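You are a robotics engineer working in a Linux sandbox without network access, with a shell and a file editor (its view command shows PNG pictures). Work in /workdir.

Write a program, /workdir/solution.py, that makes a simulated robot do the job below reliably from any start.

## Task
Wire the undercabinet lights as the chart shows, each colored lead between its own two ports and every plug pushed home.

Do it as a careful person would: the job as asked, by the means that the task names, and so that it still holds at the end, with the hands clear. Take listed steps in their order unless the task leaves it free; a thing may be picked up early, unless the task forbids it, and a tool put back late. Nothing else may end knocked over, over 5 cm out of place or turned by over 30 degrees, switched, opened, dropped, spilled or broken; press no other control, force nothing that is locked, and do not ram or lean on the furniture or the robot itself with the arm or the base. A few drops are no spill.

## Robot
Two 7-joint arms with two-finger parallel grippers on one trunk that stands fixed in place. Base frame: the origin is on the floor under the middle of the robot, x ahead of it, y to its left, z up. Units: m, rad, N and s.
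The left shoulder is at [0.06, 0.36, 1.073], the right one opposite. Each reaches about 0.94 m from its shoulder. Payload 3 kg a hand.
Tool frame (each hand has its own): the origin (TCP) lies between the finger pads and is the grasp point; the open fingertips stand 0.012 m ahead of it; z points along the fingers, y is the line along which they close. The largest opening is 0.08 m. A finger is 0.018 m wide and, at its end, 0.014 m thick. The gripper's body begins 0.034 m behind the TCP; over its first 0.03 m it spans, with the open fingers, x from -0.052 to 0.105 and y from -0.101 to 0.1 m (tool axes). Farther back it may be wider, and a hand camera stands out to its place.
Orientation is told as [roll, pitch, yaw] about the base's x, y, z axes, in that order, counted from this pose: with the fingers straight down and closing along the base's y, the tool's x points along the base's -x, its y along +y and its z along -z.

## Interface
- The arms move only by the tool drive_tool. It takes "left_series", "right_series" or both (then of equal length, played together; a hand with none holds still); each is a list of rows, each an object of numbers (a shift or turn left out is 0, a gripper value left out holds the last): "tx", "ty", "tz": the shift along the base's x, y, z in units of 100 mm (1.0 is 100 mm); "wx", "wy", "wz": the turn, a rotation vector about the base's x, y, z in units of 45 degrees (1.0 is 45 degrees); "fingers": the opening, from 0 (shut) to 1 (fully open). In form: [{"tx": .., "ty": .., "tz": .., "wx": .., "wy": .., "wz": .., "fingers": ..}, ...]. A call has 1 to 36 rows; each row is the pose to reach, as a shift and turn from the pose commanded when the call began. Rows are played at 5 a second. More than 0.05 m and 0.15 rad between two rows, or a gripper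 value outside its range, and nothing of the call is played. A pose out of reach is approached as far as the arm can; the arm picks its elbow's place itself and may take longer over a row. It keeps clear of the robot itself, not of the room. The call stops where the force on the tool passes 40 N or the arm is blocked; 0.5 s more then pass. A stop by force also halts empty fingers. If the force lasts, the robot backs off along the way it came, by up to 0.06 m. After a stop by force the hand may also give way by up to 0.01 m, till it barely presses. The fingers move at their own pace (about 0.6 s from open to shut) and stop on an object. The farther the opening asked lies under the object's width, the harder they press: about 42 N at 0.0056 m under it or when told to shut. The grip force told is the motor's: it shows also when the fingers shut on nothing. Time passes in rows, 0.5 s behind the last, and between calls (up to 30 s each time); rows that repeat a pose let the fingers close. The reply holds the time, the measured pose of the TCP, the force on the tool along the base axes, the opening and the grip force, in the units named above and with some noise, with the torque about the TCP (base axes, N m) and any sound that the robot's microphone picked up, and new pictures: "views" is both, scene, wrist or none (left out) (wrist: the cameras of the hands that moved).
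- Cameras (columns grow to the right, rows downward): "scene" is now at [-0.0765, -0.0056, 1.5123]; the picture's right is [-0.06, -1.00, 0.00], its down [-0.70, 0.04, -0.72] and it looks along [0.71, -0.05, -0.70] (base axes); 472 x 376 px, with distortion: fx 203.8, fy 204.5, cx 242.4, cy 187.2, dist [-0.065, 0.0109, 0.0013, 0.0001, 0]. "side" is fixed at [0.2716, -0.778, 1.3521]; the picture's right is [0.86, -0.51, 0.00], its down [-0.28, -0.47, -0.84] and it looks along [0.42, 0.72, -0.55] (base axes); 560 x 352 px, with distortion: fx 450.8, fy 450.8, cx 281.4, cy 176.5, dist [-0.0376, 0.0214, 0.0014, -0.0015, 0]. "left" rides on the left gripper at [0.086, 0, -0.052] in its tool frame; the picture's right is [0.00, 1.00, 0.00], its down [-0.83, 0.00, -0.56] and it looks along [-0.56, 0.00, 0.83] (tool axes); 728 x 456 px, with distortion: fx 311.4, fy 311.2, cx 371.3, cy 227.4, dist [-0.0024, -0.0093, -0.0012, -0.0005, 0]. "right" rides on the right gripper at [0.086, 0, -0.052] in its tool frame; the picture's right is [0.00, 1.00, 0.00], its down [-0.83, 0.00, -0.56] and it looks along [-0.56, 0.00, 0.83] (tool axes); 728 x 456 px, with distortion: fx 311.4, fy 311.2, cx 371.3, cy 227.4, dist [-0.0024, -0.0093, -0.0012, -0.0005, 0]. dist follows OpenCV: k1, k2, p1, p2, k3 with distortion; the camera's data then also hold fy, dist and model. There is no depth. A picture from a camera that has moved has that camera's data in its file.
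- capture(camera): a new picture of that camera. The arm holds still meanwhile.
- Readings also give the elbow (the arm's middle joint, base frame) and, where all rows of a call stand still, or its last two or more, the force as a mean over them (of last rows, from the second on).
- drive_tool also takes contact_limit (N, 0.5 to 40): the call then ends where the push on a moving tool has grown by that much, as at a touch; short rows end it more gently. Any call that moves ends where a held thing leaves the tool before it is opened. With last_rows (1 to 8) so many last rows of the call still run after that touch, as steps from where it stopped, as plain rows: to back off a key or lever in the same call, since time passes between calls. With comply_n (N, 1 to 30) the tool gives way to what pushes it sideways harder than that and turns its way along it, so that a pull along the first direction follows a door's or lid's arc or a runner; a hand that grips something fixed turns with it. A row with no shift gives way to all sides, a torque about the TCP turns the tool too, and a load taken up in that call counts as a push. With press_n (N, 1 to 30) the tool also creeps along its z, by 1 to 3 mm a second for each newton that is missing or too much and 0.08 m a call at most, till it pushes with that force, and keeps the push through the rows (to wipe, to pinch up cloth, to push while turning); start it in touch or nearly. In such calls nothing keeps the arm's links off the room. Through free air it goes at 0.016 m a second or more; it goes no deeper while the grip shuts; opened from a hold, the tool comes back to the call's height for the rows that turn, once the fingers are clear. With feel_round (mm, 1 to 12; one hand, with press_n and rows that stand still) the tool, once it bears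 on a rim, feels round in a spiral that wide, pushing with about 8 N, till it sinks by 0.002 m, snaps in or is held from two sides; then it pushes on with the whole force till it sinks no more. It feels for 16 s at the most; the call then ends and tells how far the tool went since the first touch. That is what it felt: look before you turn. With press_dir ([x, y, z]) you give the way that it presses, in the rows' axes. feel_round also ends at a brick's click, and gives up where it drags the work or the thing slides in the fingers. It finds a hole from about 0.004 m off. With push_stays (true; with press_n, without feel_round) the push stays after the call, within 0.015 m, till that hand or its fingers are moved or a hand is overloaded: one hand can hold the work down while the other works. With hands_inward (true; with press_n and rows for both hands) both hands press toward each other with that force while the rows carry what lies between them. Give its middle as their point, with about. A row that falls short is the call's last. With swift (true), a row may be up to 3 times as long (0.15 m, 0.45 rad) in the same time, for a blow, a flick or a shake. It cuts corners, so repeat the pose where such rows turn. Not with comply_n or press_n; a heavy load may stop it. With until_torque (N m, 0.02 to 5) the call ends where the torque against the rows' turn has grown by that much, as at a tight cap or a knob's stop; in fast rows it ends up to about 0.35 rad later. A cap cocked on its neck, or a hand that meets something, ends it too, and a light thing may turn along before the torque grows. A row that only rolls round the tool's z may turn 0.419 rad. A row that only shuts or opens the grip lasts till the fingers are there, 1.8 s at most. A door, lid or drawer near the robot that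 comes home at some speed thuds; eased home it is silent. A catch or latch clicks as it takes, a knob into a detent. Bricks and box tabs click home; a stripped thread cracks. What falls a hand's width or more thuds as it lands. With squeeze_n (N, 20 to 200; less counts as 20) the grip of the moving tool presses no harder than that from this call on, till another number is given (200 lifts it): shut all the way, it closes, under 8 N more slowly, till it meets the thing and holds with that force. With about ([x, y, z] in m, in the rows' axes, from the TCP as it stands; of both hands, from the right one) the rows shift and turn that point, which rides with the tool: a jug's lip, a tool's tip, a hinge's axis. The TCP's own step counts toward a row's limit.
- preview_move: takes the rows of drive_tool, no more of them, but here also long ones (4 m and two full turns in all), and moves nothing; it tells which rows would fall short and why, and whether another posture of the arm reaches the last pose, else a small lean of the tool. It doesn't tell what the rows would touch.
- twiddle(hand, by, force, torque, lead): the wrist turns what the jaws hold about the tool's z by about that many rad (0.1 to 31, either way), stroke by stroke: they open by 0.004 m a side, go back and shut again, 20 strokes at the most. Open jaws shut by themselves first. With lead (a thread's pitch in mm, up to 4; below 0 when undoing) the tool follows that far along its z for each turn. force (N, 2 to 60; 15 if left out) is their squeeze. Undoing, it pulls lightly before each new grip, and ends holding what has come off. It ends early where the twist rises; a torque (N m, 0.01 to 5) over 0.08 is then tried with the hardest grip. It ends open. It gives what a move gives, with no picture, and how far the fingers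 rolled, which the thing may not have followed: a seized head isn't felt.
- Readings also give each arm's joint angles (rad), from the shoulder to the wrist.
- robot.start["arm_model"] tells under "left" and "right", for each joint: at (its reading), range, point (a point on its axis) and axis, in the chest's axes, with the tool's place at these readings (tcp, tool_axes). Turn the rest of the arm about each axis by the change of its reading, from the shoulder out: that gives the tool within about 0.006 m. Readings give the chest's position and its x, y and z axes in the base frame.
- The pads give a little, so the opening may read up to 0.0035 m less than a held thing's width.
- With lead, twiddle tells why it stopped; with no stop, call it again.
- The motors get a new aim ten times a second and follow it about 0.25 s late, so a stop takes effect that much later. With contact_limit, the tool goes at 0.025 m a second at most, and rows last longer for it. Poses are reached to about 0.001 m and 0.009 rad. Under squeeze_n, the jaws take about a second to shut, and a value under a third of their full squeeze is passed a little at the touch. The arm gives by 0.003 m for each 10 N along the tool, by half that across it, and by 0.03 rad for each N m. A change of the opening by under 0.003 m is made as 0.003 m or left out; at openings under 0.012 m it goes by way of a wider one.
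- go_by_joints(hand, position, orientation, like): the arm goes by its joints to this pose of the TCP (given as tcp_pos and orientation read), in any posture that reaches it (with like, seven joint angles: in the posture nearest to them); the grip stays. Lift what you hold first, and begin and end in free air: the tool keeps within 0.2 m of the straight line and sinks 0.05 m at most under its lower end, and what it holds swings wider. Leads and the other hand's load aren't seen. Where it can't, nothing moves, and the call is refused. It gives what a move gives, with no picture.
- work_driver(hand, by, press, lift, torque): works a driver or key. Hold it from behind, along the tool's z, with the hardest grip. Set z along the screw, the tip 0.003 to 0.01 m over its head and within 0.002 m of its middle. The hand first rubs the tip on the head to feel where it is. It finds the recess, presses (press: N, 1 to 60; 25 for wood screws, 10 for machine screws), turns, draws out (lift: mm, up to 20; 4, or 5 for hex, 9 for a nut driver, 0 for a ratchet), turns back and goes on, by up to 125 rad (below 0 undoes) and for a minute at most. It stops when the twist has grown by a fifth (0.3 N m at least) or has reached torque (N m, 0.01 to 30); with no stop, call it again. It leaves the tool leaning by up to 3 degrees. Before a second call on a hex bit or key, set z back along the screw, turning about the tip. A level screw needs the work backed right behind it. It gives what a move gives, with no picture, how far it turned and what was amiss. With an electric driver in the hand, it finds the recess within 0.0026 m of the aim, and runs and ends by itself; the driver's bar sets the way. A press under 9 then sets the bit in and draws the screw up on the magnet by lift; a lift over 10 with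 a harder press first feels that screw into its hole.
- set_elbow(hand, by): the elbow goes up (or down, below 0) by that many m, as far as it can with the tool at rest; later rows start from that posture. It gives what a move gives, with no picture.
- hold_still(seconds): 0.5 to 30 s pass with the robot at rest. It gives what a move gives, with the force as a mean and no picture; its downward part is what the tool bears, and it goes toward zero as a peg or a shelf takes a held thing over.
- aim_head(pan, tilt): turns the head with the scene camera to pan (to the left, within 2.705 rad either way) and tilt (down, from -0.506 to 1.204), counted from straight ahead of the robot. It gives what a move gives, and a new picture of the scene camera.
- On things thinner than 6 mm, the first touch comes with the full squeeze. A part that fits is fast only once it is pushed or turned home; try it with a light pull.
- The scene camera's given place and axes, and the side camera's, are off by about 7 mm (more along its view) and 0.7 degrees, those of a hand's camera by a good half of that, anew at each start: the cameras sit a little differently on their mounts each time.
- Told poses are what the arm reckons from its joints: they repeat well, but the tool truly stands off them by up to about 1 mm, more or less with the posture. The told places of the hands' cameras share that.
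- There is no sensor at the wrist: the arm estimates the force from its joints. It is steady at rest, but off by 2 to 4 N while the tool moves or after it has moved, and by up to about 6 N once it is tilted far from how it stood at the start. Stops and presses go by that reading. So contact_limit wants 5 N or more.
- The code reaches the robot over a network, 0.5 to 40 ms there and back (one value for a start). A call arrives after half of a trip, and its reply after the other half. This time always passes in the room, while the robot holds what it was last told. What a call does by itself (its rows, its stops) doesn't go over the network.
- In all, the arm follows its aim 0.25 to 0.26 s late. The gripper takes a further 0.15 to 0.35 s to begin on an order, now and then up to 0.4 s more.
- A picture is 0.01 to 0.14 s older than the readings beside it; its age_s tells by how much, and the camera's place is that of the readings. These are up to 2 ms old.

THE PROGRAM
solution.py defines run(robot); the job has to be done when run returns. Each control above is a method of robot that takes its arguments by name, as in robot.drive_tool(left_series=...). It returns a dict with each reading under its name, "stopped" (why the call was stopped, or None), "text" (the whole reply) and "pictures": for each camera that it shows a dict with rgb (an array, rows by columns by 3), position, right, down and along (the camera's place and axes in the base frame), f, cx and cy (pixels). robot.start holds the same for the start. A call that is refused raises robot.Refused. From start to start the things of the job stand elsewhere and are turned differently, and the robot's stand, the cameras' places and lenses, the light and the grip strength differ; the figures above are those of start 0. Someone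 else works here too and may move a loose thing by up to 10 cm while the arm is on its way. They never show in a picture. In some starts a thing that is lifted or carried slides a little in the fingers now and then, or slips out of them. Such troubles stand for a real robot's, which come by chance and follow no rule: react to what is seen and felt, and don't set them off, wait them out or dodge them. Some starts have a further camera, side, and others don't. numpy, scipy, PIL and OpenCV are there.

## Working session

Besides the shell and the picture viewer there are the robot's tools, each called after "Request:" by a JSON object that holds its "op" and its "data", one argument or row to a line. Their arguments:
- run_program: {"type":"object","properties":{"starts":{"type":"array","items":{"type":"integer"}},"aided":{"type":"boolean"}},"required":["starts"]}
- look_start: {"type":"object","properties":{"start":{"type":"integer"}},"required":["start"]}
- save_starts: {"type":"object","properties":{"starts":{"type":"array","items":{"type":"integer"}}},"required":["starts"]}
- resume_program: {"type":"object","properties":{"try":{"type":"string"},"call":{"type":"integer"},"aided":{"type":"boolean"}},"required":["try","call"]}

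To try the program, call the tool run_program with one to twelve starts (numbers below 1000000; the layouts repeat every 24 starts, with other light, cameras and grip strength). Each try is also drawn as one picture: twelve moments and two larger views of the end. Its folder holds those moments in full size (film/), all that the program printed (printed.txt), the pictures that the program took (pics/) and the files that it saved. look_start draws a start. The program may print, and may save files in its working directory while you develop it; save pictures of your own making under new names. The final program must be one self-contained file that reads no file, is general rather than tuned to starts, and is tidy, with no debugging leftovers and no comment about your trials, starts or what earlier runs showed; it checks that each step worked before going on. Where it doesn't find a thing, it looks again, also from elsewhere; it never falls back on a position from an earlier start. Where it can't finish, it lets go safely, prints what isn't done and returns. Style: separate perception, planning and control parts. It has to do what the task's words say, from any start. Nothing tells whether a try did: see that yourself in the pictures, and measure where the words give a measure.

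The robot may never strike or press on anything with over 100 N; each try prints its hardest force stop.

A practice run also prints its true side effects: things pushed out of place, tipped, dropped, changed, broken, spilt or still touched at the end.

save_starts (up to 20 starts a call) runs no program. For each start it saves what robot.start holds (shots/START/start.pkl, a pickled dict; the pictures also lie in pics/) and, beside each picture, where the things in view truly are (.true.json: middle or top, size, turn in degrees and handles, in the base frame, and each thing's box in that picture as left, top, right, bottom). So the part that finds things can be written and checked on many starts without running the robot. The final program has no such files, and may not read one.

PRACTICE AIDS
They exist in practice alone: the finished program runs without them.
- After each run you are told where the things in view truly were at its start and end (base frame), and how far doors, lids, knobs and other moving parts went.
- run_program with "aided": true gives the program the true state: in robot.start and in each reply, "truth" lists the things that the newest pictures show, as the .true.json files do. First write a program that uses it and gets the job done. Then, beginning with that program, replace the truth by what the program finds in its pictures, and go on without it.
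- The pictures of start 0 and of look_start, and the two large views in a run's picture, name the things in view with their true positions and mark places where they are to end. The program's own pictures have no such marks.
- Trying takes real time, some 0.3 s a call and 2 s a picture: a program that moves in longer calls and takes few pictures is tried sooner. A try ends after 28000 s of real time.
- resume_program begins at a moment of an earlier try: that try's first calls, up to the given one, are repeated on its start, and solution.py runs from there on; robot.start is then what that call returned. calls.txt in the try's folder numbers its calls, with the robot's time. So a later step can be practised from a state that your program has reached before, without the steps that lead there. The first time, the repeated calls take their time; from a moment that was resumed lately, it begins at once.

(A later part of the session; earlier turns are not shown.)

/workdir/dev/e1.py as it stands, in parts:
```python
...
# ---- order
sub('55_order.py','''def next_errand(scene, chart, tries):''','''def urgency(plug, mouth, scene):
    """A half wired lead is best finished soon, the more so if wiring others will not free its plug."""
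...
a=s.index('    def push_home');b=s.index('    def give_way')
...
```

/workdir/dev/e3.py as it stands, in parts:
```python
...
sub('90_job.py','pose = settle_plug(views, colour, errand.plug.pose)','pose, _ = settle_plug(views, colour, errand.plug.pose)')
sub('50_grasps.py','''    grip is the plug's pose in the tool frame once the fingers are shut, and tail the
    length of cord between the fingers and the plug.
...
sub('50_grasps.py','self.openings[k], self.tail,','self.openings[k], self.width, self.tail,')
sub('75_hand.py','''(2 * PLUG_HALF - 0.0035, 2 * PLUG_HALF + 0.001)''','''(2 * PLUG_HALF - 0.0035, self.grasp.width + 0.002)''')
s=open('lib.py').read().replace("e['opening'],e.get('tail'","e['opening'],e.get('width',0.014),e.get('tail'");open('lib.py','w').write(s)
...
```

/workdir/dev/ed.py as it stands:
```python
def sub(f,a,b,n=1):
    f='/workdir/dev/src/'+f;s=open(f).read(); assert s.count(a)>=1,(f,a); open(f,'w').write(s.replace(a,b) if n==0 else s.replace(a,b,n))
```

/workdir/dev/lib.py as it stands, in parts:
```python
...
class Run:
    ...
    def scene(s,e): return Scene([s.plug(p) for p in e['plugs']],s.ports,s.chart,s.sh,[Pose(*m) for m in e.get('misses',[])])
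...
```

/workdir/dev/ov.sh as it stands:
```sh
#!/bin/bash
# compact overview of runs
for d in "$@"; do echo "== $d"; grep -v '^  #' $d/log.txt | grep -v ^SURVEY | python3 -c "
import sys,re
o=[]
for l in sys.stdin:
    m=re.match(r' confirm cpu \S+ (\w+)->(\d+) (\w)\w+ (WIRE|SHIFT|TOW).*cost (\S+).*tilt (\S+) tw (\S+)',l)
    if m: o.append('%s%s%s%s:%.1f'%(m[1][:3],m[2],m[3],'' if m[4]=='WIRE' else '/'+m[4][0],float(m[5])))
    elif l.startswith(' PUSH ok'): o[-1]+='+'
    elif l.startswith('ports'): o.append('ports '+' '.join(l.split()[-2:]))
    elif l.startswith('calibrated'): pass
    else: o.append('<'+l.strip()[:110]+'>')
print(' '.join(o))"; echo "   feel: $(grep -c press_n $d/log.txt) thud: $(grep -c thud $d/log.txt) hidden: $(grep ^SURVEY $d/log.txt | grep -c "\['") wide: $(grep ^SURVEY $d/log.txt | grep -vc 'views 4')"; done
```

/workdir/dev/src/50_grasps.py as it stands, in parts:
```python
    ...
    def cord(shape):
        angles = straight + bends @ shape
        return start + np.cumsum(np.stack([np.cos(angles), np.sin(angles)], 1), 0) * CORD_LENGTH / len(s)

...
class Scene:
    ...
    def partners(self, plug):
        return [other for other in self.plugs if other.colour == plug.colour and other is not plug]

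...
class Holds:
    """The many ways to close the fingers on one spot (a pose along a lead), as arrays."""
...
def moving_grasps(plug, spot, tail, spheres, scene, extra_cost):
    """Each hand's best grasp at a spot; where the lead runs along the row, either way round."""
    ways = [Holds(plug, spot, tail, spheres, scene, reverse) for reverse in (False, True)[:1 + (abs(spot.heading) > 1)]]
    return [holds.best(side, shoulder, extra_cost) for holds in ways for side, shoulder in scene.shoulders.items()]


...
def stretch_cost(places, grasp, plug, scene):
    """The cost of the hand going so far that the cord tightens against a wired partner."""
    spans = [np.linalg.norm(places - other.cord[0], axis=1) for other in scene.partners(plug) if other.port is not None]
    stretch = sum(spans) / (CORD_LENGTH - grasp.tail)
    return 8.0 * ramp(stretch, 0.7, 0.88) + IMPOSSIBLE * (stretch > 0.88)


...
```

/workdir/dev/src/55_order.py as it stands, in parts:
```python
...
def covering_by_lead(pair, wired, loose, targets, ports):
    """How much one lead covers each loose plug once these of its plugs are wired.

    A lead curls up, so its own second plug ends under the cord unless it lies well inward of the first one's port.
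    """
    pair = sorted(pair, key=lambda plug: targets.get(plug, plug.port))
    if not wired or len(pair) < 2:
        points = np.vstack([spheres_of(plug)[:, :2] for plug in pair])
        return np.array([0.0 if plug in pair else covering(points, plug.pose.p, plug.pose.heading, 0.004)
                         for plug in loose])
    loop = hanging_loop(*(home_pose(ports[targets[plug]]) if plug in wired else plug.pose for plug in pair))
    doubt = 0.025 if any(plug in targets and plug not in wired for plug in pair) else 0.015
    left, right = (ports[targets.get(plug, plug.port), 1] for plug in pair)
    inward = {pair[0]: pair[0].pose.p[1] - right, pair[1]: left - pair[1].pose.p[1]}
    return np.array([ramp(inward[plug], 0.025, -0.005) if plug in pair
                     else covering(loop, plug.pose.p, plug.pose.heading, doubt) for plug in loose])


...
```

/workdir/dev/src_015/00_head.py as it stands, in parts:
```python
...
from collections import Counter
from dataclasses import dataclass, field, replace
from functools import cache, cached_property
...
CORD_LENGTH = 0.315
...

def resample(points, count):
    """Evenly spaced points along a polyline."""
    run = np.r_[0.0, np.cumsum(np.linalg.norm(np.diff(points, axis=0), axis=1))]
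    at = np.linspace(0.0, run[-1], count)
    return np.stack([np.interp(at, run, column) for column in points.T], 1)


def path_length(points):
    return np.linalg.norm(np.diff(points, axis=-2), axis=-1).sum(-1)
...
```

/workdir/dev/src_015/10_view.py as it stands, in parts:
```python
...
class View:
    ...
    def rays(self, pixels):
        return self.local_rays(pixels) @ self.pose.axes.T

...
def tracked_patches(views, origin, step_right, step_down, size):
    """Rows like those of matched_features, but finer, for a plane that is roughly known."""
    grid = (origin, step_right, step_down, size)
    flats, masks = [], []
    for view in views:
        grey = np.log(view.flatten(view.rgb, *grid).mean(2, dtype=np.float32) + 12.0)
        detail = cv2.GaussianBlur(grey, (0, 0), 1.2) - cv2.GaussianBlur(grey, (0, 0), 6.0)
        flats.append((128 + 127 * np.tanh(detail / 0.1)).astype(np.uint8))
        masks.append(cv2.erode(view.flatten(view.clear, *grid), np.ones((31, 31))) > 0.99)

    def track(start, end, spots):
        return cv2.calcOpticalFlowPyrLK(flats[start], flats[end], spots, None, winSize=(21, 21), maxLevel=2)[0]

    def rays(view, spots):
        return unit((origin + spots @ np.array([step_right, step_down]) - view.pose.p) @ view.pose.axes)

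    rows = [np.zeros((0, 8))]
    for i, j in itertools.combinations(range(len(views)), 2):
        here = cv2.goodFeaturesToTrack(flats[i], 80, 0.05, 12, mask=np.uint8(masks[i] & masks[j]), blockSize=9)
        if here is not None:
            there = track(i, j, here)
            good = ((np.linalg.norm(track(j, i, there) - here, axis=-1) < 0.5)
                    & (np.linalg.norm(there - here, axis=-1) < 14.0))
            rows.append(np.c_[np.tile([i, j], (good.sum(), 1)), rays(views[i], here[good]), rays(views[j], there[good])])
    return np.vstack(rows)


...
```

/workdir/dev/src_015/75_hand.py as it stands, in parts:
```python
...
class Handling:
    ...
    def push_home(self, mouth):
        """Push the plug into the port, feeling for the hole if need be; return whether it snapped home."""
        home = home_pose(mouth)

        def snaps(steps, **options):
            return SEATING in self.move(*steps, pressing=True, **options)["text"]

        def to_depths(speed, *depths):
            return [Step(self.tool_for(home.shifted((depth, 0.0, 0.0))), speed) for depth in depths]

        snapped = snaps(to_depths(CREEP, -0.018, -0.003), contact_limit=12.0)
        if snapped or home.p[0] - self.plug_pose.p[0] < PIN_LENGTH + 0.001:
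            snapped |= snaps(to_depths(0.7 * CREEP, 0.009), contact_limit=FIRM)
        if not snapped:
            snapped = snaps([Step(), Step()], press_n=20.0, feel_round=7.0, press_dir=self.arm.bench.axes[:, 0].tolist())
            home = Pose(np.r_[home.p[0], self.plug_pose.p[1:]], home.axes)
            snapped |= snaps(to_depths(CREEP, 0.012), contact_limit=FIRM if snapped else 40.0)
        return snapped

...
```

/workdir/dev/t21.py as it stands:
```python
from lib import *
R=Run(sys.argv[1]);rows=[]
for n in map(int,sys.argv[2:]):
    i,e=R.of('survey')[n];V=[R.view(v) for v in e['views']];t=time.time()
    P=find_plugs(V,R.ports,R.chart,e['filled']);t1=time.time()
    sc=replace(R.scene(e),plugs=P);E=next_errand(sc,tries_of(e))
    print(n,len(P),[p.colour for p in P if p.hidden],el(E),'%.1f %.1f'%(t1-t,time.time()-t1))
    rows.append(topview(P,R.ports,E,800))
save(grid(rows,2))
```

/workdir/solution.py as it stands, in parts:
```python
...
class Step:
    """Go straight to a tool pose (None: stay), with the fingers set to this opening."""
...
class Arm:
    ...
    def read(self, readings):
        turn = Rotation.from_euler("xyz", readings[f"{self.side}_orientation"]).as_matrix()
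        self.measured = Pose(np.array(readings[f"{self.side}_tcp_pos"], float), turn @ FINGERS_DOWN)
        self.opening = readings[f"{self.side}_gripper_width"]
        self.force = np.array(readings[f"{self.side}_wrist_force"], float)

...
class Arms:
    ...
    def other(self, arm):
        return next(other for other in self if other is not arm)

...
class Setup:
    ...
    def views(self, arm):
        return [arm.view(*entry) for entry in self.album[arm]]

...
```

```bash
cd /workdir/dev; cat > /tmp/e2.py <<'EOF'
from ed import sub
sub('10_view.py', '''            rows.append(np.c_[np.tile([i, j], (good.sum(), 1)), rays(views[i], here[good]), rays(views[j], there[good])])
''', '''            numbers = np.tile([i, j], (good.sum(), 1))
            rows.append(np.c_[numbers, rays(views[i], here[good]), rays(views[j], there[good])])
''')
sub('75_hand.py', '''            snapped = snaps([Step(), Step()], press_n=20.0, feel_round=7.0, press_dir=self.arm.bench.axes[:, 0].tolist())
''', '''            inward = self.arm.bench.axes[:, 0].tolist()
            snapped = snaps([Step(), Step()], press_n=20.0, feel_round=7.0, press_dir=inward)
''')
sub('55_order.py', '''    A lead curls up, so its own second plug ends under the cord unless it lies well inward of the first one's port.
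''', '''    A lead curls up: its own second plug ends under the cord unless it lies well inward of the first one's port.
''')
sub('50_grasps.py', '''    ways = [Holds(plug, spot, tail, spheres, scene, reverse) for reverse in (False, True)[:1 + (abs(spot.heading) > 1)]]
''', '''    reversals = (False, True) if abs(spot.heading) > 1.0 else (False,)
    ways = [Holds(plug, spot, tail, spheres, scene, reverse) for reverse in reversals]
''')
sub('50_grasps.py', '''    spans = [np.linalg.norm(places - other.cord[0], axis=1) for other in scene.partners(plug) if other.port is not None]
    stretch = sum(spans) / (CORD_LENGTH - grasp.tail)
''', '''    anchors = [other.cord[0] for other in scene.partners(plug) if other.port is not None]
    stretch = sum(np.linalg.norm(places - anchor, axis=1) for anchor in anchors) / (CORD_LENGTH - grasp.tail)
''')
sub('00_head.py', 'from dataclasses import dataclass, field, replace', 'from dataclasses import dataclass, replace')
EOF
PYTHONPATH=. python /tmp/e2.py; ./build.sh final; cd /workdir; awk 'length>118{print FILENAME":"FNR": "length}' solution.py; python - <<'EOF'
import ast,re,collections
src=open('/workdir/solution.py').read();t=ast.parse(src)
defs=[]
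for n in ast.walk(t):
    if isinstance(n,(ast.FunctionDef,ast.ClassDef)): defs.append(n.name)
for n in t.body:
    if isinstance(n,ast.Assign):
        for x in ast.walk(n.targets[0]):
            if isinstance(x,ast.Name): defs.append(x.id)
    if isinstance(n,(ast.Import,ast.ImportFrom)): defs+=[a.asname or a.name for a in n.names]
for d in defs:
    if len(re.findall(r'\b'+d+r'\b',src))<2: print('unused',d)
for f in ast.walk(t):
    if isinstance(f,ast.FunctionDef):
        used={x.id for x in ast.walk(f) if isinstance(x,ast.Name) and isinstance(x.ctx,ast.Load)}
        st={x.id for x in ast.walk(f) if isinstance(x,ast.Name) and isinstance(x.ctx,ast.Store)}|{a.arg for a in f.args.args}
        u=st-used-{'_','self'}
        if u: print(f.name,u)
EOF
```

```text
1793 solution.py
solution.py:1104: 119
solution.py:1282: 119
solution.py:1708: 119
unused resample
unused __matmul__
unused __iter__
```

```bash
cd /workdir/dev; cat > /tmp/e3.py <<'EOF'
from ed import sub
sub('00_head.py', '''def resample(points, count):
    """Evenly spaced points along a polyline."""
    run = np.r_[0.0, np.cumsum(np.linalg.norm(np.diff(points, axis=0), axis=1))]
    at = np.linspace(0.0, run[-1], count)
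    return np.stack([np.interp(at, run, column) for column in points.T], 1)


''', '')
EOF
PYTHONPATH=. python /tmp/e3.py; ./build.sh; rm -rf src_016; cp -r src src_016; python t21.py 015_start2028 9 | tail -3
```

```text
1849 solution.py
9 12 [] red->2 right WIRE cost 1.87 plug [-40.  41.   7.] h-49 tilt 24 0.9 0.6
```

Request:
{"op": "run_program", "data": {
  "starts": [3009,3012,3015,3017,3019,3020,3022,3023,3000,3001,3002,3004]
}}

```text
start 3009: the program ran to its end; ended at 506 s after 217 calls; force stops 2, the hardest at 43 N; side effects: none; picture: runs/016_start3009/film.png
truly, at the start (base frame, m): yellow lead middle [0.661, 0.277, 0.743]; yellow plug middle [0.757, 0.298, 0.747], turned -94.0 degrees; yellow plug middle [0.753, 0.242, 0.747], turned -94.0 degrees; red lead middle [0.551, 0.007, 0.742]; red plug middle [0.648, 0.029, 0.747], turned -94.0 degrees; red plug middle [0.645, -0.028, 0.748], turned -95.0 degrees; blue lead middle [0.641, -0.029, 0.744]; blue plug middle [0.744, 0.001, 0.747], turned -112.0 degrees; blue plug middle [0.723, -0.05, 0.747], turned -112.0 degrees; black lead middle [0.63, -0.219, 0.743]; black plug middle [0.72, -0.175, 0.747], turned -82.0 degrees; black plug middle [0.728, -0.231, 0.747], turned -80.0 degrees; white lead middle [0.625, -0.289, 0.744]; white plug middle [0.718, -0.267, 0.747], turned -95.0 degrees; white plug middle [0.723, -0.323, 0.747], turned -93.0 degrees; green lead middle [0.533, -0.332, 0.741]
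truly, at the end (base frame, m): yellow lead middle [0.698, 0.089, 0.762]; yellow plug middle [0.786, 0.155, 0.775], turned -90.0 degrees; yellow plug middle [0.786, 0.045, 0.775], turned -90.0 degrees; red lead middle [0.692, 0.146, 0.768]; red plug middle [0.786, 0.225, 0.775], turned -90.0 degrees; red plug middle [0.786, 0.09, 0.775], turned -90.0 degrees; blue lead middle [0.696, -0.16, 0.758]; blue plug middle [0.786, -0.078, 0.775], turned -90.0 degrees; blue plug middle [0.786, -0.199, 0.775], turned -90.0 degrees; black lead middle [0.697, -0.082, 0.759]; black plug middle [0.785, 0.0, 0.775], turned -90.0 degrees; black plug middle [0.786, -0.154, 0.775], turned -90.0 degrees; white lead middle [0.694, -0.323, 0.757]; white plug middle [0.786, -0.289, 0.775], turned -90.0 degrees; white plug middle [0.785, -0.364, 0.775], turned -90.0 degrees; green lead middle [0.728, -0.349, 0.767]
All plugs are home.

start 3012: the program ran to its end; ended at 607 s after 243 calls; force stops 3, the hardest at 44 N; side effects: none; picture: runs/016_start3012/film.png
truly, at the start (base frame, m): yellow lead middle [0.594, 0.098, 0.743]; yellow plug middle [0.662, 0.17, 0.747], turned -59.0 degrees; yellow plug middle [0.69, 0.122, 0.747], turned -59.0 degrees; red lead middle [0.655, 0.009, 0.744]; red plug middle [0.727, 0.071, 0.747], turned -71.0 degrees; red plug middle [0.758, 0.02, 0.747], turned -67.0 degrees; blue lead middle [0.655, -0.019, 0.744]; blue plug middle [0.747, -0.066, 0.747], turned -131.0 degrees; blue plug middle [0.704, -0.101, 0.747], turned -130.0 degrees; black lead middle [0.641, -0.265, 0.743]; black plug middle [0.725, -0.21, 0.747], turned -72.0 degrees; black plug middle [0.742, -0.268, 0.747], turned -76.0 degrees; white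 lead middle [0.624, -0.361, 0.744]; white plug middle [0.738, -0.36, 0.747], turned -98.0 degrees; white plug middle [0.694, -0.392, 0.748], turned -90.0 degrees; green lead middle [0.609, -0.447, 0.744]
truly, at the end (base frame, m): yellow lead middle [0.693, 0.05, 0.758]; yellow plug middle [0.786, 0.105, 0.775], turned -90.0 degrees; yellow plug middle [0.786, -0.005, 0.775], turned -90.0 degrees; red lead middle [0.695, 0.11, 0.757]; red plug middle [0.786, 0.175, 0.775], turned -90.0 degrees; red plug middle [0.786, 0.04, 0.775], turned -90.0 degrees; blue lead middle [0.694, -0.19, 0.757]; blue plug middle [0.786, -0.128, 0.775], turned -90.0 degrees; blue plug middle [0.785, -0.249, 0.775], turned -90.0 degrees; black lead middle [0.695, -0.129, 0.757]; black plug middle [0.786, -0.051, 0.775], turned -89.0 degrees; black plug middle [0.785, -0.204, 0.775], turned -91.0 degrees; white lead middle [0.745, -0.428, 0.769]; white plug middle [0.785, -0.339, 0.775], turned -90.0 degrees; white plug middle [0.786, -0.414, 0.775], turned -102.0 degrees; green lead middle [0.704, -0.394, 0.757]
All plugs are home.

start 3015: the program ran to its end; ended at 501 s after 219 calls; force stops 2, the hardest at 46 N; side effects: none; picture: runs/016_start3015/film.png
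truly, at the start (base frame, m): yellow lead middle [0.601, 0.376, 0.743]; yellow plug middle [0.7, 0.381, 0.747], turned -104.0 degrees; yellow plug middle [0.686, 0.326, 0.747], turned -104.0 degrees; red lead middle [0.637, 0.227, 0.743]; red plug middle [0.733, 0.25, 0.747], turned -93.0 degrees; red plug middle [0.73, 0.194, 0.747], turned -93.0 degrees; blue lead middle [0.545, 0.003, 0.742]; blue plug middle [0.624, 0.063, 0.747], turned -69.0 degrees; blue plug middle [0.644, 0.011, 0.747], turned -69.0 degrees; black lead middle [0.608, -0.061, 0.743]; black plug middle [0.71, -0.053, 0.747], turned -115.0 degrees; black plug middle [0.686, -0.104, 0.747], turned -115.0 degrees; white lead middle [0.66, -0.191, 0.743]; white plug middle [0.754, -0.158, 0.747], turned -87.0 degrees; white plug middle [0.757, -0.213, 0.747], turned -87.0 degrees; green lead middle [0.565, -0.346, 0.743]
truly, at the end (base frame, m): yellow lead middle [0.695, 0.186, 0.757]; yellow plug middle [0.786, 0.255, 0.775], turned -90.0 degrees; yellow plug middle [0.786, 0.145, 0.775], turned -90.0 degrees; red lead middle [0.694, 0.258, 0.757]; red plug middle [0.786, 0.325, 0.775], turned -90.0 degrees; red plug middle [0.786, 0.19, 0.775], turned -90.0 degrees; blue lead middle [0.693, -0.038, 0.757]; blue plug middle [0.786, 0.022, 0.775], turned -90.0 degrees; blue plug middle [0.786, -0.099, 0.775], turned -90.0 degrees; black lead middle [0.697, 0.011, 0.76]; black plug middle [0.786, 0.1, 0.775], turned -90.0 degrees; black plug middle [0.786, -0.054, 0.775], turned -90.0 degrees; white lead middle [0.708, -0.211, 0.763]; white plug middle [0.786, -0.189, 0.775], turned -90.0 degrees; white plug middle [0.786, -0.264, 0.775], turned -14.0 degrees; green lead middle [0.703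, -0.249, 0.762]
All plugs are home.

start 3017: the program ran to its end; ended at 505 s after 223 calls; force stops 1, the hardest at 42 N; side effects: none; picture: runs/016_start3017/film.png
truly, at the start (base frame, m): yellow lead middle [0.618, 0.101, 0.744]; yellow plug middle [0.696, 0.159, 0.747], turned -71.0 degrees; yellow plug middle [0.717, 0.109, 0.747], turned -69.0 degrees; red lead middle [0.616, 0.082, 0.744]; red plug middle [0.712, 0.06, 0.748], turned -116.0 degrees; red plug middle [0.687, 0.015, 0.747], turned -115.0 degrees; blue lead middle [0.634, -0.098, 0.743]; blue plug middle [0.732, -0.078, 0.747], turned -95.0 degrees; blue plug middle [0.727, -0.134, 0.747], turned -95.0 degrees; black lead middle [0.602, -0.211, 0.743]; black plug middle [0.701, -0.214, 0.747], turned -108.0 degrees; black plug middle [0.684, -0.267, 0.747], turned -108.0 degrees; white lead middle [0.669, -0.329, 0.743]; white plug middle [0.768, -0.32, 0.747], turned -101.0 degrees; white plug middle [0.757, -0.375, 0.747], turned -101.0 degrees; green lead middle [0.583, -0.52, 0.743]
truly, at the end (base frame, m): yellow lead middle [0.693, 0.056, 0.757]; yellow plug middle [0.786, 0.105, 0.775], turned -90.0 degrees; yellow plug middle [0.785, -0.005, 0.775], turned -91.0 degrees; red lead middle [0.697, 0.101, 0.755]; red plug middle [0.786, 0.175, 0.775], turned -90.0 degrees; red plug middle [0.786, 0.04, 0.775], turned -90.0 degrees; blue lead middle [0.701, -0.202, 0.758]; blue plug middle [0.786, -0.128, 0.775], turned -90.0 degrees; blue plug middle [0.785, -0.249, 0.774], turned 172.0 degrees; black lead middle [0.696, -0.128, 0.757]; black plug middle [0.786, -0.05, 0.775], turned -90.0 degrees; black plug middle [0.786, -0.204, 0.775],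 turned -90.0 degrees; white lead middle [0.692, -0.374, 0.757]; white plug middle [0.786, -0.339, 0.775], turned -90.0 degrees; white plug middle [0.786, -0.414, 0.775], turned -90.0 degrees; green lead middle [0.703, -0.4, 0.763]
All plugs are home.

start 3019: the program ran to its end; ended at 439 s after 201 calls; force stops 0; side effects: none; picture: runs/016_start3019/film.png
truly, at the start (base frame, m): yellow lead middle [0.554, 0.217, 0.742]; yellow plug middle [0.653, 0.212, 0.747], turned -109.0 degrees; yellow plug middle [0.634, 0.159, 0.747], turned -109.0 degrees; red lead middle [0.687, 0.133, 0.748]; red plug middle [0.754, 0.213, 0.747], turned -64.0 degrees; red plug middle [0.778, 0.162, 0.747], turned -64.0 degrees; blue lead middle [0.621, 0.089, 0.743]; blue plug middle [0.719, 0.074, 0.747], turned -115.0 degrees; blue plug middle [0.696, 0.024, 0.747], turned -115.0 degrees; black lead middle [0.598, -0.191, 0.743]; black plug middle [0.67, -0.123, 0.747], turned -63.0 degrees; black plug middle [0.696, -0.172, 0.747], turned -63.0 degrees; white lead middle [0.627, -0.314, 0.743]; white plug middle [0.699, -0.246, 0.747], turned -63.0 degrees; white plug middle [0.725, -0.296, 0.747], turned -63.0 degrees; green lead middle [0.639, -0.459, 0.743]
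truly, at the end (base frame, m): yellow lead middle [0.693, 0.15, 0.757]; yellow plug middle [0.786, 0.205, 0.775], turned -90.0 degrees; yellow plug middle [0.786, 0.095, 0.775], turned -90.0 degrees; red lead middle [0.693, 0.198, 0.759]; red plug middle [0.786, 0.275, 0.775], turned -90.0 degrees; red plug middle [0.786, 0.14, 0.775], turned -90.0 degrees; blue lead middle [0.698, -0.068, 0.757]; blue plug middle [0.785, -0.028, 0.775], turned -90.0 degrees; blue plug middle [0.786, -0.149, 0.775], turned -90.0 degrees; black lead middle [0.698, -0.041, 0.758]; black plug middle [0.786, 0.05, 0.775], turned -90.0 degrees; black plug middle [0.786, -0.104, 0.775], turned -90.0 degrees; white lead middle [0.692, -0.276, 0.757]; white plug middle [0.786, -0.239, 0.775], turned -90.0 degrees; white plug middle [0.786, -0.314, 0.775], turned -90.0 degrees; green lead middle [0.703, -0.298, 0.763]
All plugs are home.

start 3020: the program ran to its end; ended at 387 s after 179 calls; force stops 0; side effects: none; picture: runs/016_start3020/film.png
truly, at the start (base frame, m): yellow lead middle [0.675, 0.249, 0.743]; yellow plug middle [0.76, 0.299, 0.747], turned -76.0 degrees; yellow plug middle [0.773, 0.245, 0.747], turned -76.0 degrees; red lead middle [0.537, 0.088, 0.741]; red plug middle [0.623, 0.138, 0.747], turned -77.0 degrees; red plug middle [0.636, 0.083, 0.747], turned -77.0 degrees; blue lead middle [0.547, -0.021, 0.742]; blue plug middle [0.638, 0.016, 0.747], turned -84.0 degrees; blue plug middle [0.644, -0.039, 0.747], turned -84.0 degrees; black lead middle [0.674, -0.141, 0.743]; black plug middle [0.746, -0.08, 0.747], turned -64.0 degrees; black plug middle [0.771, -0.13, 0.747], turned -64.0 degrees; white lead middle [0.59,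 -0.191, 0.743]; white plug middle [0.688, -0.206, 0.747], turned -116.0 degrees; white plug middle [0.664, -0.257, 0.747], turned -116.0 degrees; green lead middle [0.609, -0.296, 0.743]
truly, at the end (base frame, m): yellow lead middle [0.693, 0.15, 0.757]; yellow plug middle [0.786, 0.205, 0.775], turned -90.0 degrees; yellow plug middle [0.786, 0.095, 0.775], turned -90.0 degrees; red lead middle [0.721, 0.209, 0.786]; red plug middle [0.786, 0.14, 0.775], turned -90.0 degrees; red plug middle [0.786, 0.275, 0.775], turned -90.0 degrees; blue lead middle [0.693, -0.088, 0.757]; blue plug middle [0.786, -0.028, 0.775], turned -90.0 degrees; blue plug middle [0.786, -0.149, 0.775], turned -90.0 degrees; black lead middle [0.698, -0.031, 0.758]; black plug middle [0.786, 0.05, 0.775], turned -91.0 degrees; black plug middle [0.786, -0.104, 0.775], turned -90.0 degrees; white lead middle [0.692, -0.276, 0.757]; white plug middle [0.785, -0.239, 0.774], turned -90.0 degrees; white plug middle [0.786, -0.314, 0.775], turned -90.0 degrees; green lead middle [0.703, -0.298, 0.762]
All plugs are home.

start 3022: the program ran to its end; ended at 414 s after 192 calls; force stops 1, the hardest at 44 N; side effects: none; picture: runs/016_start3022/film.png
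truly, at the start (base frame, m): yellow lead middle [0.671, 0.18, 0.743]; yellow plug middle [0.751, 0.237, 0.747], turned -71.0 degrees; yellow plug middle [0.77, 0.184, 0.747], turned -71.0 degrees; red lead middle [0.645, 0.053, 0.743]; red plug middle [0.726, 0.111, 0.747], turned -71.0 degrees; red plug middle [0.744, 0.058, 0.747], turned -71.0 degrees; blue lead middle [0.572, -0.101, 0.743]; blue plug middle [0.638, -0.027, 0.747], turned -58.0 degrees; blue plug middle [0.668, -0.074, 0.747], turned -58.0 degrees; black lead middle [0.629, -0.233, 0.743]; black plug middle [0.686, -0.154, 0.747], turned -56.0 degrees; black plug middle [0.726, -0.198, 0.747], turned -54.0 degrees; white lead middle [0.613, -0.276, 0.745]; white plug middle [0.711, -0.299, 0.747], turned -116.0 degrees; white plug middle [0.685, -0.34, 0.747], turned -117.0 degrees; green lead middle [0.595, -0.399, 0.743]
truly, at the end (base frame, m): yellow lead middle [0.693, 0.102, 0.757]; yellow plug middle [0.786, 0.155, 0.775], turned -90.0 degrees; yellow plug middle [0.786, 0.045, 0.775], turned -90.0 degrees; red lead middle [0.694, 0.153, 0.757]; red plug middle [0.786, 0.225, 0.775], turned -90.0 degrees; red plug middle [0.786, 0.09, 0.775], turned -90.0 degrees; blue lead middle [0.693, -0.136, 0.757]; blue plug middle [0.786, -0.078, 0.775], turned -90.0 degrees; blue plug middle [0.786, -0.198, 0.775], turned -91.0 degrees; black lead middle [0.698, -0.088, 0.757]; black plug middle [0.786, 0.0, 0.775], turned -90.0 degrees; black plug middle [0.786, -0.153, 0.775], turned -90.0 degrees; white lead middle [0.692, -0.326, 0.757]; white plug middle [0.786, -0.288, 0.775], turned -90.0 degrees; white plug middle [0.786, -0.364, 0.775], turned -90.0 degrees; green lead middle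 [0.703, -0.348, 0.763]
All plugs are home.

start 3023: the program ran to its end; ended at 475 s after 214 calls; force stops 1, the hardest at 45 N; side effects: none; picture: runs/016_start3023/film.png
truly, at the start (base frame, m): yellow lead middle [0.599, 0.23, 0.744]; yellow plug middle [0.684, 0.281, 0.747], turned -75.0 degrees; yellow plug middle [0.698, 0.226, 0.747], turned -76.0 degrees; red lead middle [0.598, 0.138, 0.745]; red plug middle [0.693, 0.162, 0.747], turned -92.0 degrees; red plug middle [0.694, 0.106, 0.747], turned -92.0 degrees; blue lead middle [0.639, 0.009, 0.743]; blue plug middle [0.738, 0.003, 0.747], turned -110.0 degrees; blue plug middle [0.72, -0.05, 0.747], turned -110.0 degrees; black lead middle [0.652, -0.142, 0.743]; black plug middle [0.735, -0.117, 0.747], turned -70.0 degrees; black plug middle [0.755, -0.17, 0.747], turned -70.0 degrees; white lead middle [0.593, -0.206, 0.743]; white plug middle [0.69, -0.187, 0.747], turned -95.0 degrees; white plug middle [0.685, -0.243, 0.747], turned -95.0 degrees; green lead middle [0.617, -0.396, 0.743]
truly, at the end (base frame, m): yellow lead middle [0.693, 0.15, 0.758]; yellow plug middle [0.786, 0.205, 0.775], turned -90.0 degrees; yellow plug middle [0.786, 0.095, 0.775], turned -91.0 degrees; red lead middle [0.694, 0.202, 0.757]; red plug middle [0.785, 0.275, 0.776], turned -90.0 degrees; red plug middle [0.786, 0.14, 0.775], turned -90.0 degrees; blue lead middle [0.695, -0.089, 0.758]; blue plug middle [0.786, -0.028, 0.775], turned -90.0 degrees; blue plug middle [0.785, -0.149, 0.776], turned -90.0 degrees; black lead middle [0.698, -0.009, 0.759]; black plug middle [0.786, 0.049, 0.775], turned -89.0 degrees; black plug middle [0.785, -0.104, 0.775], turned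 -91.0 degrees; white lead middle [0.692, -0.278, 0.757]; white plug middle [0.786, -0.239, 0.775], turned -90.0 degrees; white plug middle [0.786, -0.314, 0.775], turned -90.0 degrees; green lead middle [0.703, -0.3, 0.763]
All plugs are home.

start 3000: the program ran to its end; ended at 595 s after 262 calls; force stops 1, the hardest at 44 N; side effects: none; picture: runs/016_start3000/film.png
truly, at the start (base frame, m): yellow lead middle [0.532, 0.249, 0.74]; yellow plug middle [0.628, 0.227, 0.747], turned -119.0 degrees; yellow plug middle [0.601, 0.179, 0.747], turned -119.0 degrees; red lead middle [0.562, 0.1, 0.742]; red plug middle [0.658, 0.126, 0.747], turned -91.0 degrees; red plug middle [0.657, 0.07, 0.747], turned -91.0 degrees; blue lead middle [0.663, -0.023, 0.743]; blue plug middle [0.752, 0.021, 0.747], turned -80.0 degrees; blue plug middle [0.762, -0.034, 0.747], turned -80.0 degrees; black lead middle [0.659, -0.168, 0.743]; black plug middle [0.743, -0.116, 0.747], turned -74.0 degrees; black plug middle [0.758, -0.17, 0.747], turned -74.0 degrees; white lead middle [0.688, -0.334, 0.743]; white plug middle [0.75, -0.252, 0.747], turned -58.0 degrees; white plug middle [0.779, -0.299, 0.747], turned -58.0 degrees; green lead middle [0.534, -0.31, 0.741]
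truly, at the end (base frame, m): yellow lead middle [0.7, 0.112, 0.764]; yellow plug middle [0.785, 0.045, 0.775], turned -90.0 degrees; yellow plug middle [0.786, 0.155, 0.775], turned 90.0 degrees; red lead middle [0.694, 0.158, 0.757]; red plug middle [0.786, 0.225, 0.775], turned -90.0 degrees; red plug middle [0.786, 0.09, 0.775], turned -90.0 degrees; blue lead middle [0.693, -0.138, 0.757]; blue plug middle [0.786, -0.078, 0.775], turned -90.0 degrees; blue plug middle [0.786, -0.199, 0.775], turned -90.0 degrees; black lead middle [0.695, -0.079, 0.758]; black plug middle [0.786, 0.0, 0.775], turned -90.0 degrees; black plug middle [0.786, -0.154, 0.775], turned -90.0 degrees; white lead middle [0.697, -0.341, 0.764]; white plug middle [0.785, -0.289, 0.775], turned -90.0 degrees; white plug middle [0.785, -0.364, 0.776], turned -91.0 degrees; green lead middle [0.715, -0.344, 0.771]
All plugs are home.

start 3001: the program ran to its end; ended at 460 s after 212 calls; force stops 1, the hardest at 42 N; side effects: none; picture: runs/016_start3001/film.png
truly, at the start (base frame, m): yellow lead middle [0.644, 0.245, 0.743]; yellow plug middle [0.74, 0.22, 0.747], turned -121.0 degrees; yellow plug middle [0.711, 0.172, 0.747], turned -121.0 degrees; red lead middle [0.631, 0.097, 0.743]; red plug middle [0.725, 0.128, 0.747], turned -88.0 degrees; red plug middle [0.727, 0.072, 0.747], turned -88.0 degrees; blue lead middle [0.656, -0.031, 0.744]; blue plug middle [0.757, 0.002, 0.747], turned -87.0 degrees; blue plug middle [0.745, -0.051, 0.747], turned -82.0 degrees; black lead middle [0.641, -0.118, 0.745]; black plug middle [0.734, -0.103, 0.747], turned -100.0 degrees; black plug middle [0.736, -0.155, 0.747], turned -96.0 degrees; white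 lead middle [0.609, -0.256, 0.743]; white plug middle [0.704, -0.227, 0.747], turned -89.0 degrees; white plug middle [0.705, -0.283, 0.747], turned -89.0 degrees; green lead middle [0.621, -0.376, 0.743]
truly, at the end (base frame, m): yellow lead middle [0.694, 0.098, 0.757]; yellow plug middle [0.786, 0.155, 0.775], turned -90.0 degrees; yellow plug middle [0.786, 0.045, 0.775], turned -90.0 degrees; red lead middle [0.694, 0.158, 0.756]; red plug middle [0.785, 0.225, 0.774], turned -89.0 degrees; red plug middle [0.786, 0.09, 0.775], turned -90.0 degrees; blue lead middle [0.693, -0.138, 0.758]; blue plug middle [0.786, -0.078, 0.775], turned -90.0 degrees; blue plug middle [0.786, -0.198, 0.775], turned -90.0 degrees; black lead middle [0.696, -0.078, 0.757]; black plug middle [0.786, 0.0, 0.775], turned -90.0 degrees; black plug middle [0.786, -0.153, 0.775], turned -90.0 degrees; white lead middle [0.692, -0.325, 0.756]; white plug middle [0.786, -0.289, 0.775], turned -90.0 degrees; white plug middle [0.785, -0.364, 0.774], turned -90.0 degrees; green lead middle [0.703, -0.349, 0.762]
All plugs are home.

start 3002: the program ran to its end; ended at 591 s after 256 calls; force stops 0; side effects: none; picture: runs/016_start3002/film.png
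truly, at the start (base frame, m): yellow lead middle [0.605, 0.381, 0.743]; yellow plug middle [0.703, 0.395, 0.747], turned -98.0 degrees; yellow plug middle [0.695, 0.339, 0.747], turned -98.0 degrees; red lead middle [0.65, 0.297, 0.743]; red plug middle [0.753, 0.287, 0.747], turned -126.0 degrees; red plug middle [0.72, 0.241, 0.747], turned -126.0 degrees; blue lead middle [0.55, 0.104, 0.742]; blue plug middle [0.646, 0.131, 0.747], turned -91.0 degrees; blue plug middle [0.645, 0.075, 0.747], turned -91.0 degrees; black lead middle [0.624, -0.024, 0.743]; black plug middle [0.707, 0.03, 0.747], turned -73.0 degrees; black plug middle [0.724, -0.024, 0.747], turned -73.0 degrees; white lead middle [0.585, -0.121, 0.743]; white plug middle [0.679, -0.091, 0.747], turned -89.0 degrees; white plug middle [0.681, -0.147, 0.747], turned -89.0 degrees; green lead middle [0.575, -0.28, 0.743]
truly, at the end (base frame, m): yellow lead middle [0.694, 0.248, 0.757]; yellow plug middle [0.786, 0.305, 0.775], turned -90.0 degrees; yellow plug middle [0.786, 0.195, 0.775], turned -90.0 degrees; red lead middle [0.711, 0.304, 0.775]; red plug middle [0.786, 0.375, 0.775], turned -90.0 degrees; red plug middle [0.786, 0.24, 0.775], turned -113.0 degrees; blue lead middle [0.693, 0.012, 0.757]; blue plug middle [0.786, 0.072, 0.775], turned -90.0 degrees; blue plug middle [0.786, -0.048, 0.775], turned -90.0 degrees; black lead middle [0.695, 0.071, 0.757]; black plug middle [0.785, 0.15, 0.774], turned -90.0 degrees; black plug middle [0.786, -0.003, 0.775], turned -90.0 degrees; white lead middle [0.693, -0.171, 0.756]; white plug middle [0.786, -0.139, 0.775], turned -90.0 degrees; white plug middle [0.785, -0.214, 0.774], turned -90.0 degrees; green lead middle [0.704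, -0.2, 0.759]
All plugs are home.

start 3004: the program ran to its end; ended at 498 s after 225 calls; force stops 3, the hardest at 48 N; side effects: none; picture: runs/016_start3004/film.png
truly, at the start (base frame, m): yellow lead middle [0.601, 0.26, 0.743]; yellow plug middle [0.698, 0.276, 0.747], turned -97.0 degrees; yellow plug middle [0.692, 0.221, 0.747], turned -97.0 degrees; red lead middle [0.648, 0.094, 0.743]; red plug middle [0.716, 0.166, 0.747], turned -60.0 degrees; red plug middle [0.744, 0.118, 0.747], turned -60.0 degrees; blue lead middle [0.558, -0.001, 0.742]; blue plug middle [0.651, 0.031, 0.747], turned -87.0 degrees; blue plug middle [0.654, -0.025, 0.747], turned -87.0 degrees; black lead middle [0.669, -0.061, 0.743]; black plug middle [0.756, 0.0, 0.747], turned -96.0 degrees; black plug middle [0.749, -0.056, 0.747], turned -96.0 degrees; white lead middle [0.634, -0.244, 0.744]; white plug middle [0.736, -0.245, 0.747], turned -106.0 degrees; white plug middle [0.715, -0.3, 0.749], turned -107.0 degrees; green lead middle [0.661, -0.323, 0.743]
truly, at the end (base frame, m): yellow lead middle [0.693, 0.152, 0.757]; yellow plug middle [0.786, 0.205, 0.775], turned -90.0 degrees; yellow plug middle [0.786, 0.095, 0.775], turned -90.0 degrees; red lead middle [0.694, 0.203, 0.758]; red plug middle [0.786, 0.275, 0.775], turned -90.0 degrees; red plug middle [0.786, 0.14, 0.775], turned -90.0 degrees; blue lead middle [0.693, -0.091, 0.757]; blue plug middle [0.786, -0.028, 0.775], turned -90.0 degrees; blue plug middle [0.785, -0.148, 0.774], turned -90.0 degrees; black lead middle [0.703, -0.051, 0.76]; black plug middle [0.786, 0.05, 0.775], turned -90.0 degrees; black plug middle [0.786, -0.104, 0.775], turned -90.0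 degrees; white lead middle [0.692, -0.278, 0.757]; white plug middle [0.785, -0.238, 0.774], turned -90.0 degrees; white plug middle [0.786, -0.314, 0.775], turned -90.0 degrees; green lead middle [0.703, -0.299, 0.763]
All plugs are home.
```

```bash
cd /workdir/dev; ./ov.sh ../runs/016* | cut -c1-260; ls ../runs/016_start3012 ../runs/016_start3012/film
```

```text
== ../runs/016_start3000
ports 0.0345 ryrykbkbgwwg yel1l/S:2.3 gre11r:0.4+ red0l:0.3+ red2l:0.4+ bla6r:0.4+ blu7r:0.5+ blu5r:1.0+ bla4r:1.1 <PIN -5.1>+ yel3l:0.4+ yel1l/T:6.6 <!! set_down Setback the lead is caught> whi9r:0.6+ gre8r:0.4+ yel1l/T:6.9 <!! take Setback the fingers do not
   feel: 2 thud: 2 hidden: 2 wide: 1
== ../runs/016_start3001
ports 0.034 ryrykbkbgwwg gre11r:0.4+ whi10r:0.4+ whi9r:0.4+ gre8r/S:5.2 gre8r:0.4+ blu7r:0.4+ blu5r:0.9+ bla6r:0.4+ bla4r/S:5.1 bla4l:0.6+ red2l:0.4+ yel3l:0.4+ red0l:0.4+ yel1l/S:3.0 yel1l:0.4+ <INSPECT [0.0, 0.0, -1.5, 0.5, -1.8, 0.0, -5.0, 0.3, 0.3, 0.0, 0.
   feel: 0 thud: 0 hidden: 0 wide: 0
== ../runs/016_start3002
ports 0.0345 ryrykbkbgwwg gre11r:0.3+ whi10r/S:2.2 whi9r:0.3+ gre8r/S:2.8 gre8r:1.4+ bla6r:0.6+ blu7r:0.5+ blu5l:0.4+ bla4l:0.8 <PIN 2.1>+ whi10r/S:4.4 whi10r:0.4+ red0l:0.8+ yel3l:0.3+ red2l/S:3.4 yel1l/S:3.2 yel1l/S:3.7 yel1l:0.4+ red2l/S:4.2 red2l:0.6+ <INS
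   feel: 0 thud: 0 hidden: 0 wide: 0
== ../runs/016_start3004
ports 0.0345 ryrykbkbgwwg blu7r:2.5+ bla6r/S:2.2 gre11r:0.3+ gre8r:0.4+ whi10r:0.3+ whi9r:0.3+ red2l:0.5 <PIN 2.8>+ yel3l:0.3+ yel1l:0.4+ red0l:0.4+ bla4l:0.5+ blu5r/S:4.6 blu5r:0.5+ bla6l/T:7.7 bla6l/S:5.7 bla6r:1.3+ <INSPECT [0.0, 0.3, -1.3, -1.5, -1.5, -1.8
   feel: 2 thud: 0 hidden: 0 wide: 0
== ../runs/016_start3009
<!! find_bench Trouble the row of devices was not found> ports 0.0345 ryrykbkbgwwg blu7r:0.3+ yel3l:0.5+ yel1l:1.3+ red0l:0.4+ blu5r:0.4+ red2r/S:4.0 red2l:3.0+ gre11r:1.0+ bla4r:2.7 <PIN -3.0>+ bla6r/S:3.7 bla6r:0.4+ whi9r:0.3+ gre8r:0.3+ whi10r/S:3.4 whi10r:
   feel: 1 thud: 0 hidden: 0 wide: 0
== ../runs/016_start3012
ports 0.034 ryrykbkbgwwg bla4r:0.4+ bla6r:1.1+ gre8r:0.4+ gre11r:0.4+ blu7r:0.4+ red2l:1.5+ blu5r/T:7.2 yel3l:0.6+ yel1l:0.4+ red0l/S:3.1 red0l:0.4+ blu5r:0.5+ whi10r/S:5.7 whi9r/S:3.3 whi10r:0.3 <PUSH FAILED [-12.7, -252.9, 32.5] h0 r-1> whi9r:1.0+ whi10r:4.4
   feel: 3 thud: 0 hidden: 0 wide: 0
== ../runs/016_start3015
ports 0.0345 ryrykbkbgwwg gre11r:0.3+ red2l:0.3+ yel3l:0.3+ yel1l/S:3.4 red0l:0.3+ yel1l:0.4 <PIN 2.2>+ whi9r:0.4+ gre8r:0.3+ whi10r/S:3.1 whi10r:0.7 <PUSH FAILED [-15.2, -251.4, 28.6] h-0 r-2> whi10r:0.3+ bla6r:0.5+ blu7r:0.5+ blu5l:0.6+ bla4l:0.4+ <INSPECT [
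   feel: 1 thud: 0 hidden: 0 wide: 0
== ../runs/016_start3017
ports 0.0345 ryrykbkbgwwg gre11r:0.3+ blu5r:0.3+ bla4r:0.4+ bla6r:0.3+ blu7r/S:3.2 blu7r/S:3.5 blu7r:0.9 <PIN 1.8>+ red2l:0.5+ whi9r:0.8+ gre8r:0.3 <PIN -1.6>+ whi10r:1.0+ yel3l:1.0+ red0l/S:4.5 red0l:0.4 <PIN 1.9>+ yel1r/S:3.4 yel1l:0.3+ <INSPECT [-0.1, 0.1, 
   feel: 0 thud: 0 hidden: 0 wide: 0
== ../runs/016_start3019
ports 0.0345 ryrykbkbgwwg whi9r:0.3+ whi10r:0.3+ blu7r:0.4+ blu5r:0.9 <PIN -4.6>+ yel3l:0.4+ gre8r:0.3+ gre11r:0.8+ red0l/S:2.4 red2l:0.3+ yel1l:0.3+ red0l:0.3+ bla4r/S:3.5 <!! take Setback the fingers do not hold the plug> bla6r:1.8+ bla4l:0.5+ <INSPECT [1.4,
   feel: 1 thud: 0 hidden: 0 wide: 0
== ../runs/016_start3020
ports 0.0345 ryrykbkbgwwg yel3l:1.0+ yel1l:1.4+ red0l:0.3+ red2l:0.6+ bla6r:1.1+ blu7r:2.5+ blu5r:0.5+ whi9r:0.3+ gre8r:1.0+ whi10r:0.3+ gre11r:0.3+ bla4l:1.9+ <INSPECT [-0.3, 0.5, -0.3, 0.5, -1.0, -1.5, -4.8, 0.0, 0.3, 0.3, 0.0, 0.3]> <END 387.1>
   feel: 0 thud: 0 hidden: 0 wide: 0
== ../runs/016_start3022
ports 0.0343 ryrykbkbgwwg whi9r:0.3+ gre8r:0.3+ whi10r:0.3+ gre11r:0.3+ bla6r:0.4+ blu7r:0.3+ blu5r:0.4+ red2l:0.4+ bla4r/S:2.9 bla4l:0.7 <PIN -4.9>+ yel3l:0.8+ yel1l:1.3+ red0l:0.8+ <INSPECT [-0.5, 0.0, 0.0, 0.8, 0.3, -1.0, -5.5, 0.0, 0.0, -0.5, 0.5, 0.5]> <E
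   feel: 1 thud: 0 hidden: 0 wide: 0
== ../runs/016_start3023
ports 0.0345 ryrykbkbgwwg whi10r:0.3+ gre11r:0.3+ red2l:0.3+ yel3l:0.3+ red0l/S:2.4 blu5r:0.6+ bla4r:0.9 <PIN -5.9>+ whi9r:0.3+ bla6r:0.4+ blu7r/S:3.6 blu7r:0.3+ gre8r:0.7+ yel1l/S:3.1 yel1l:0.3+ red0l:0.3 <PIN -1.7>+ <INSPECT [-0.5, 0.5, -1.0, 0.5, -1.3, -1.5
   feel: 1 thud: 0 hidden: 0 wide: 0
../runs/016_start3012:
calls.txt
film
film.png
log.pkl
log.txt
pics
printed.txt
solution.py

../runs/016_start3012/film:
00_0s.png
01_25s.png
02_61s.png
03_88s.png
04_120s.png
05_159s.png
06_194s.png
07_258s.png
08_321s.png
09_409s.png
10_518s.png
11_607s.png
```

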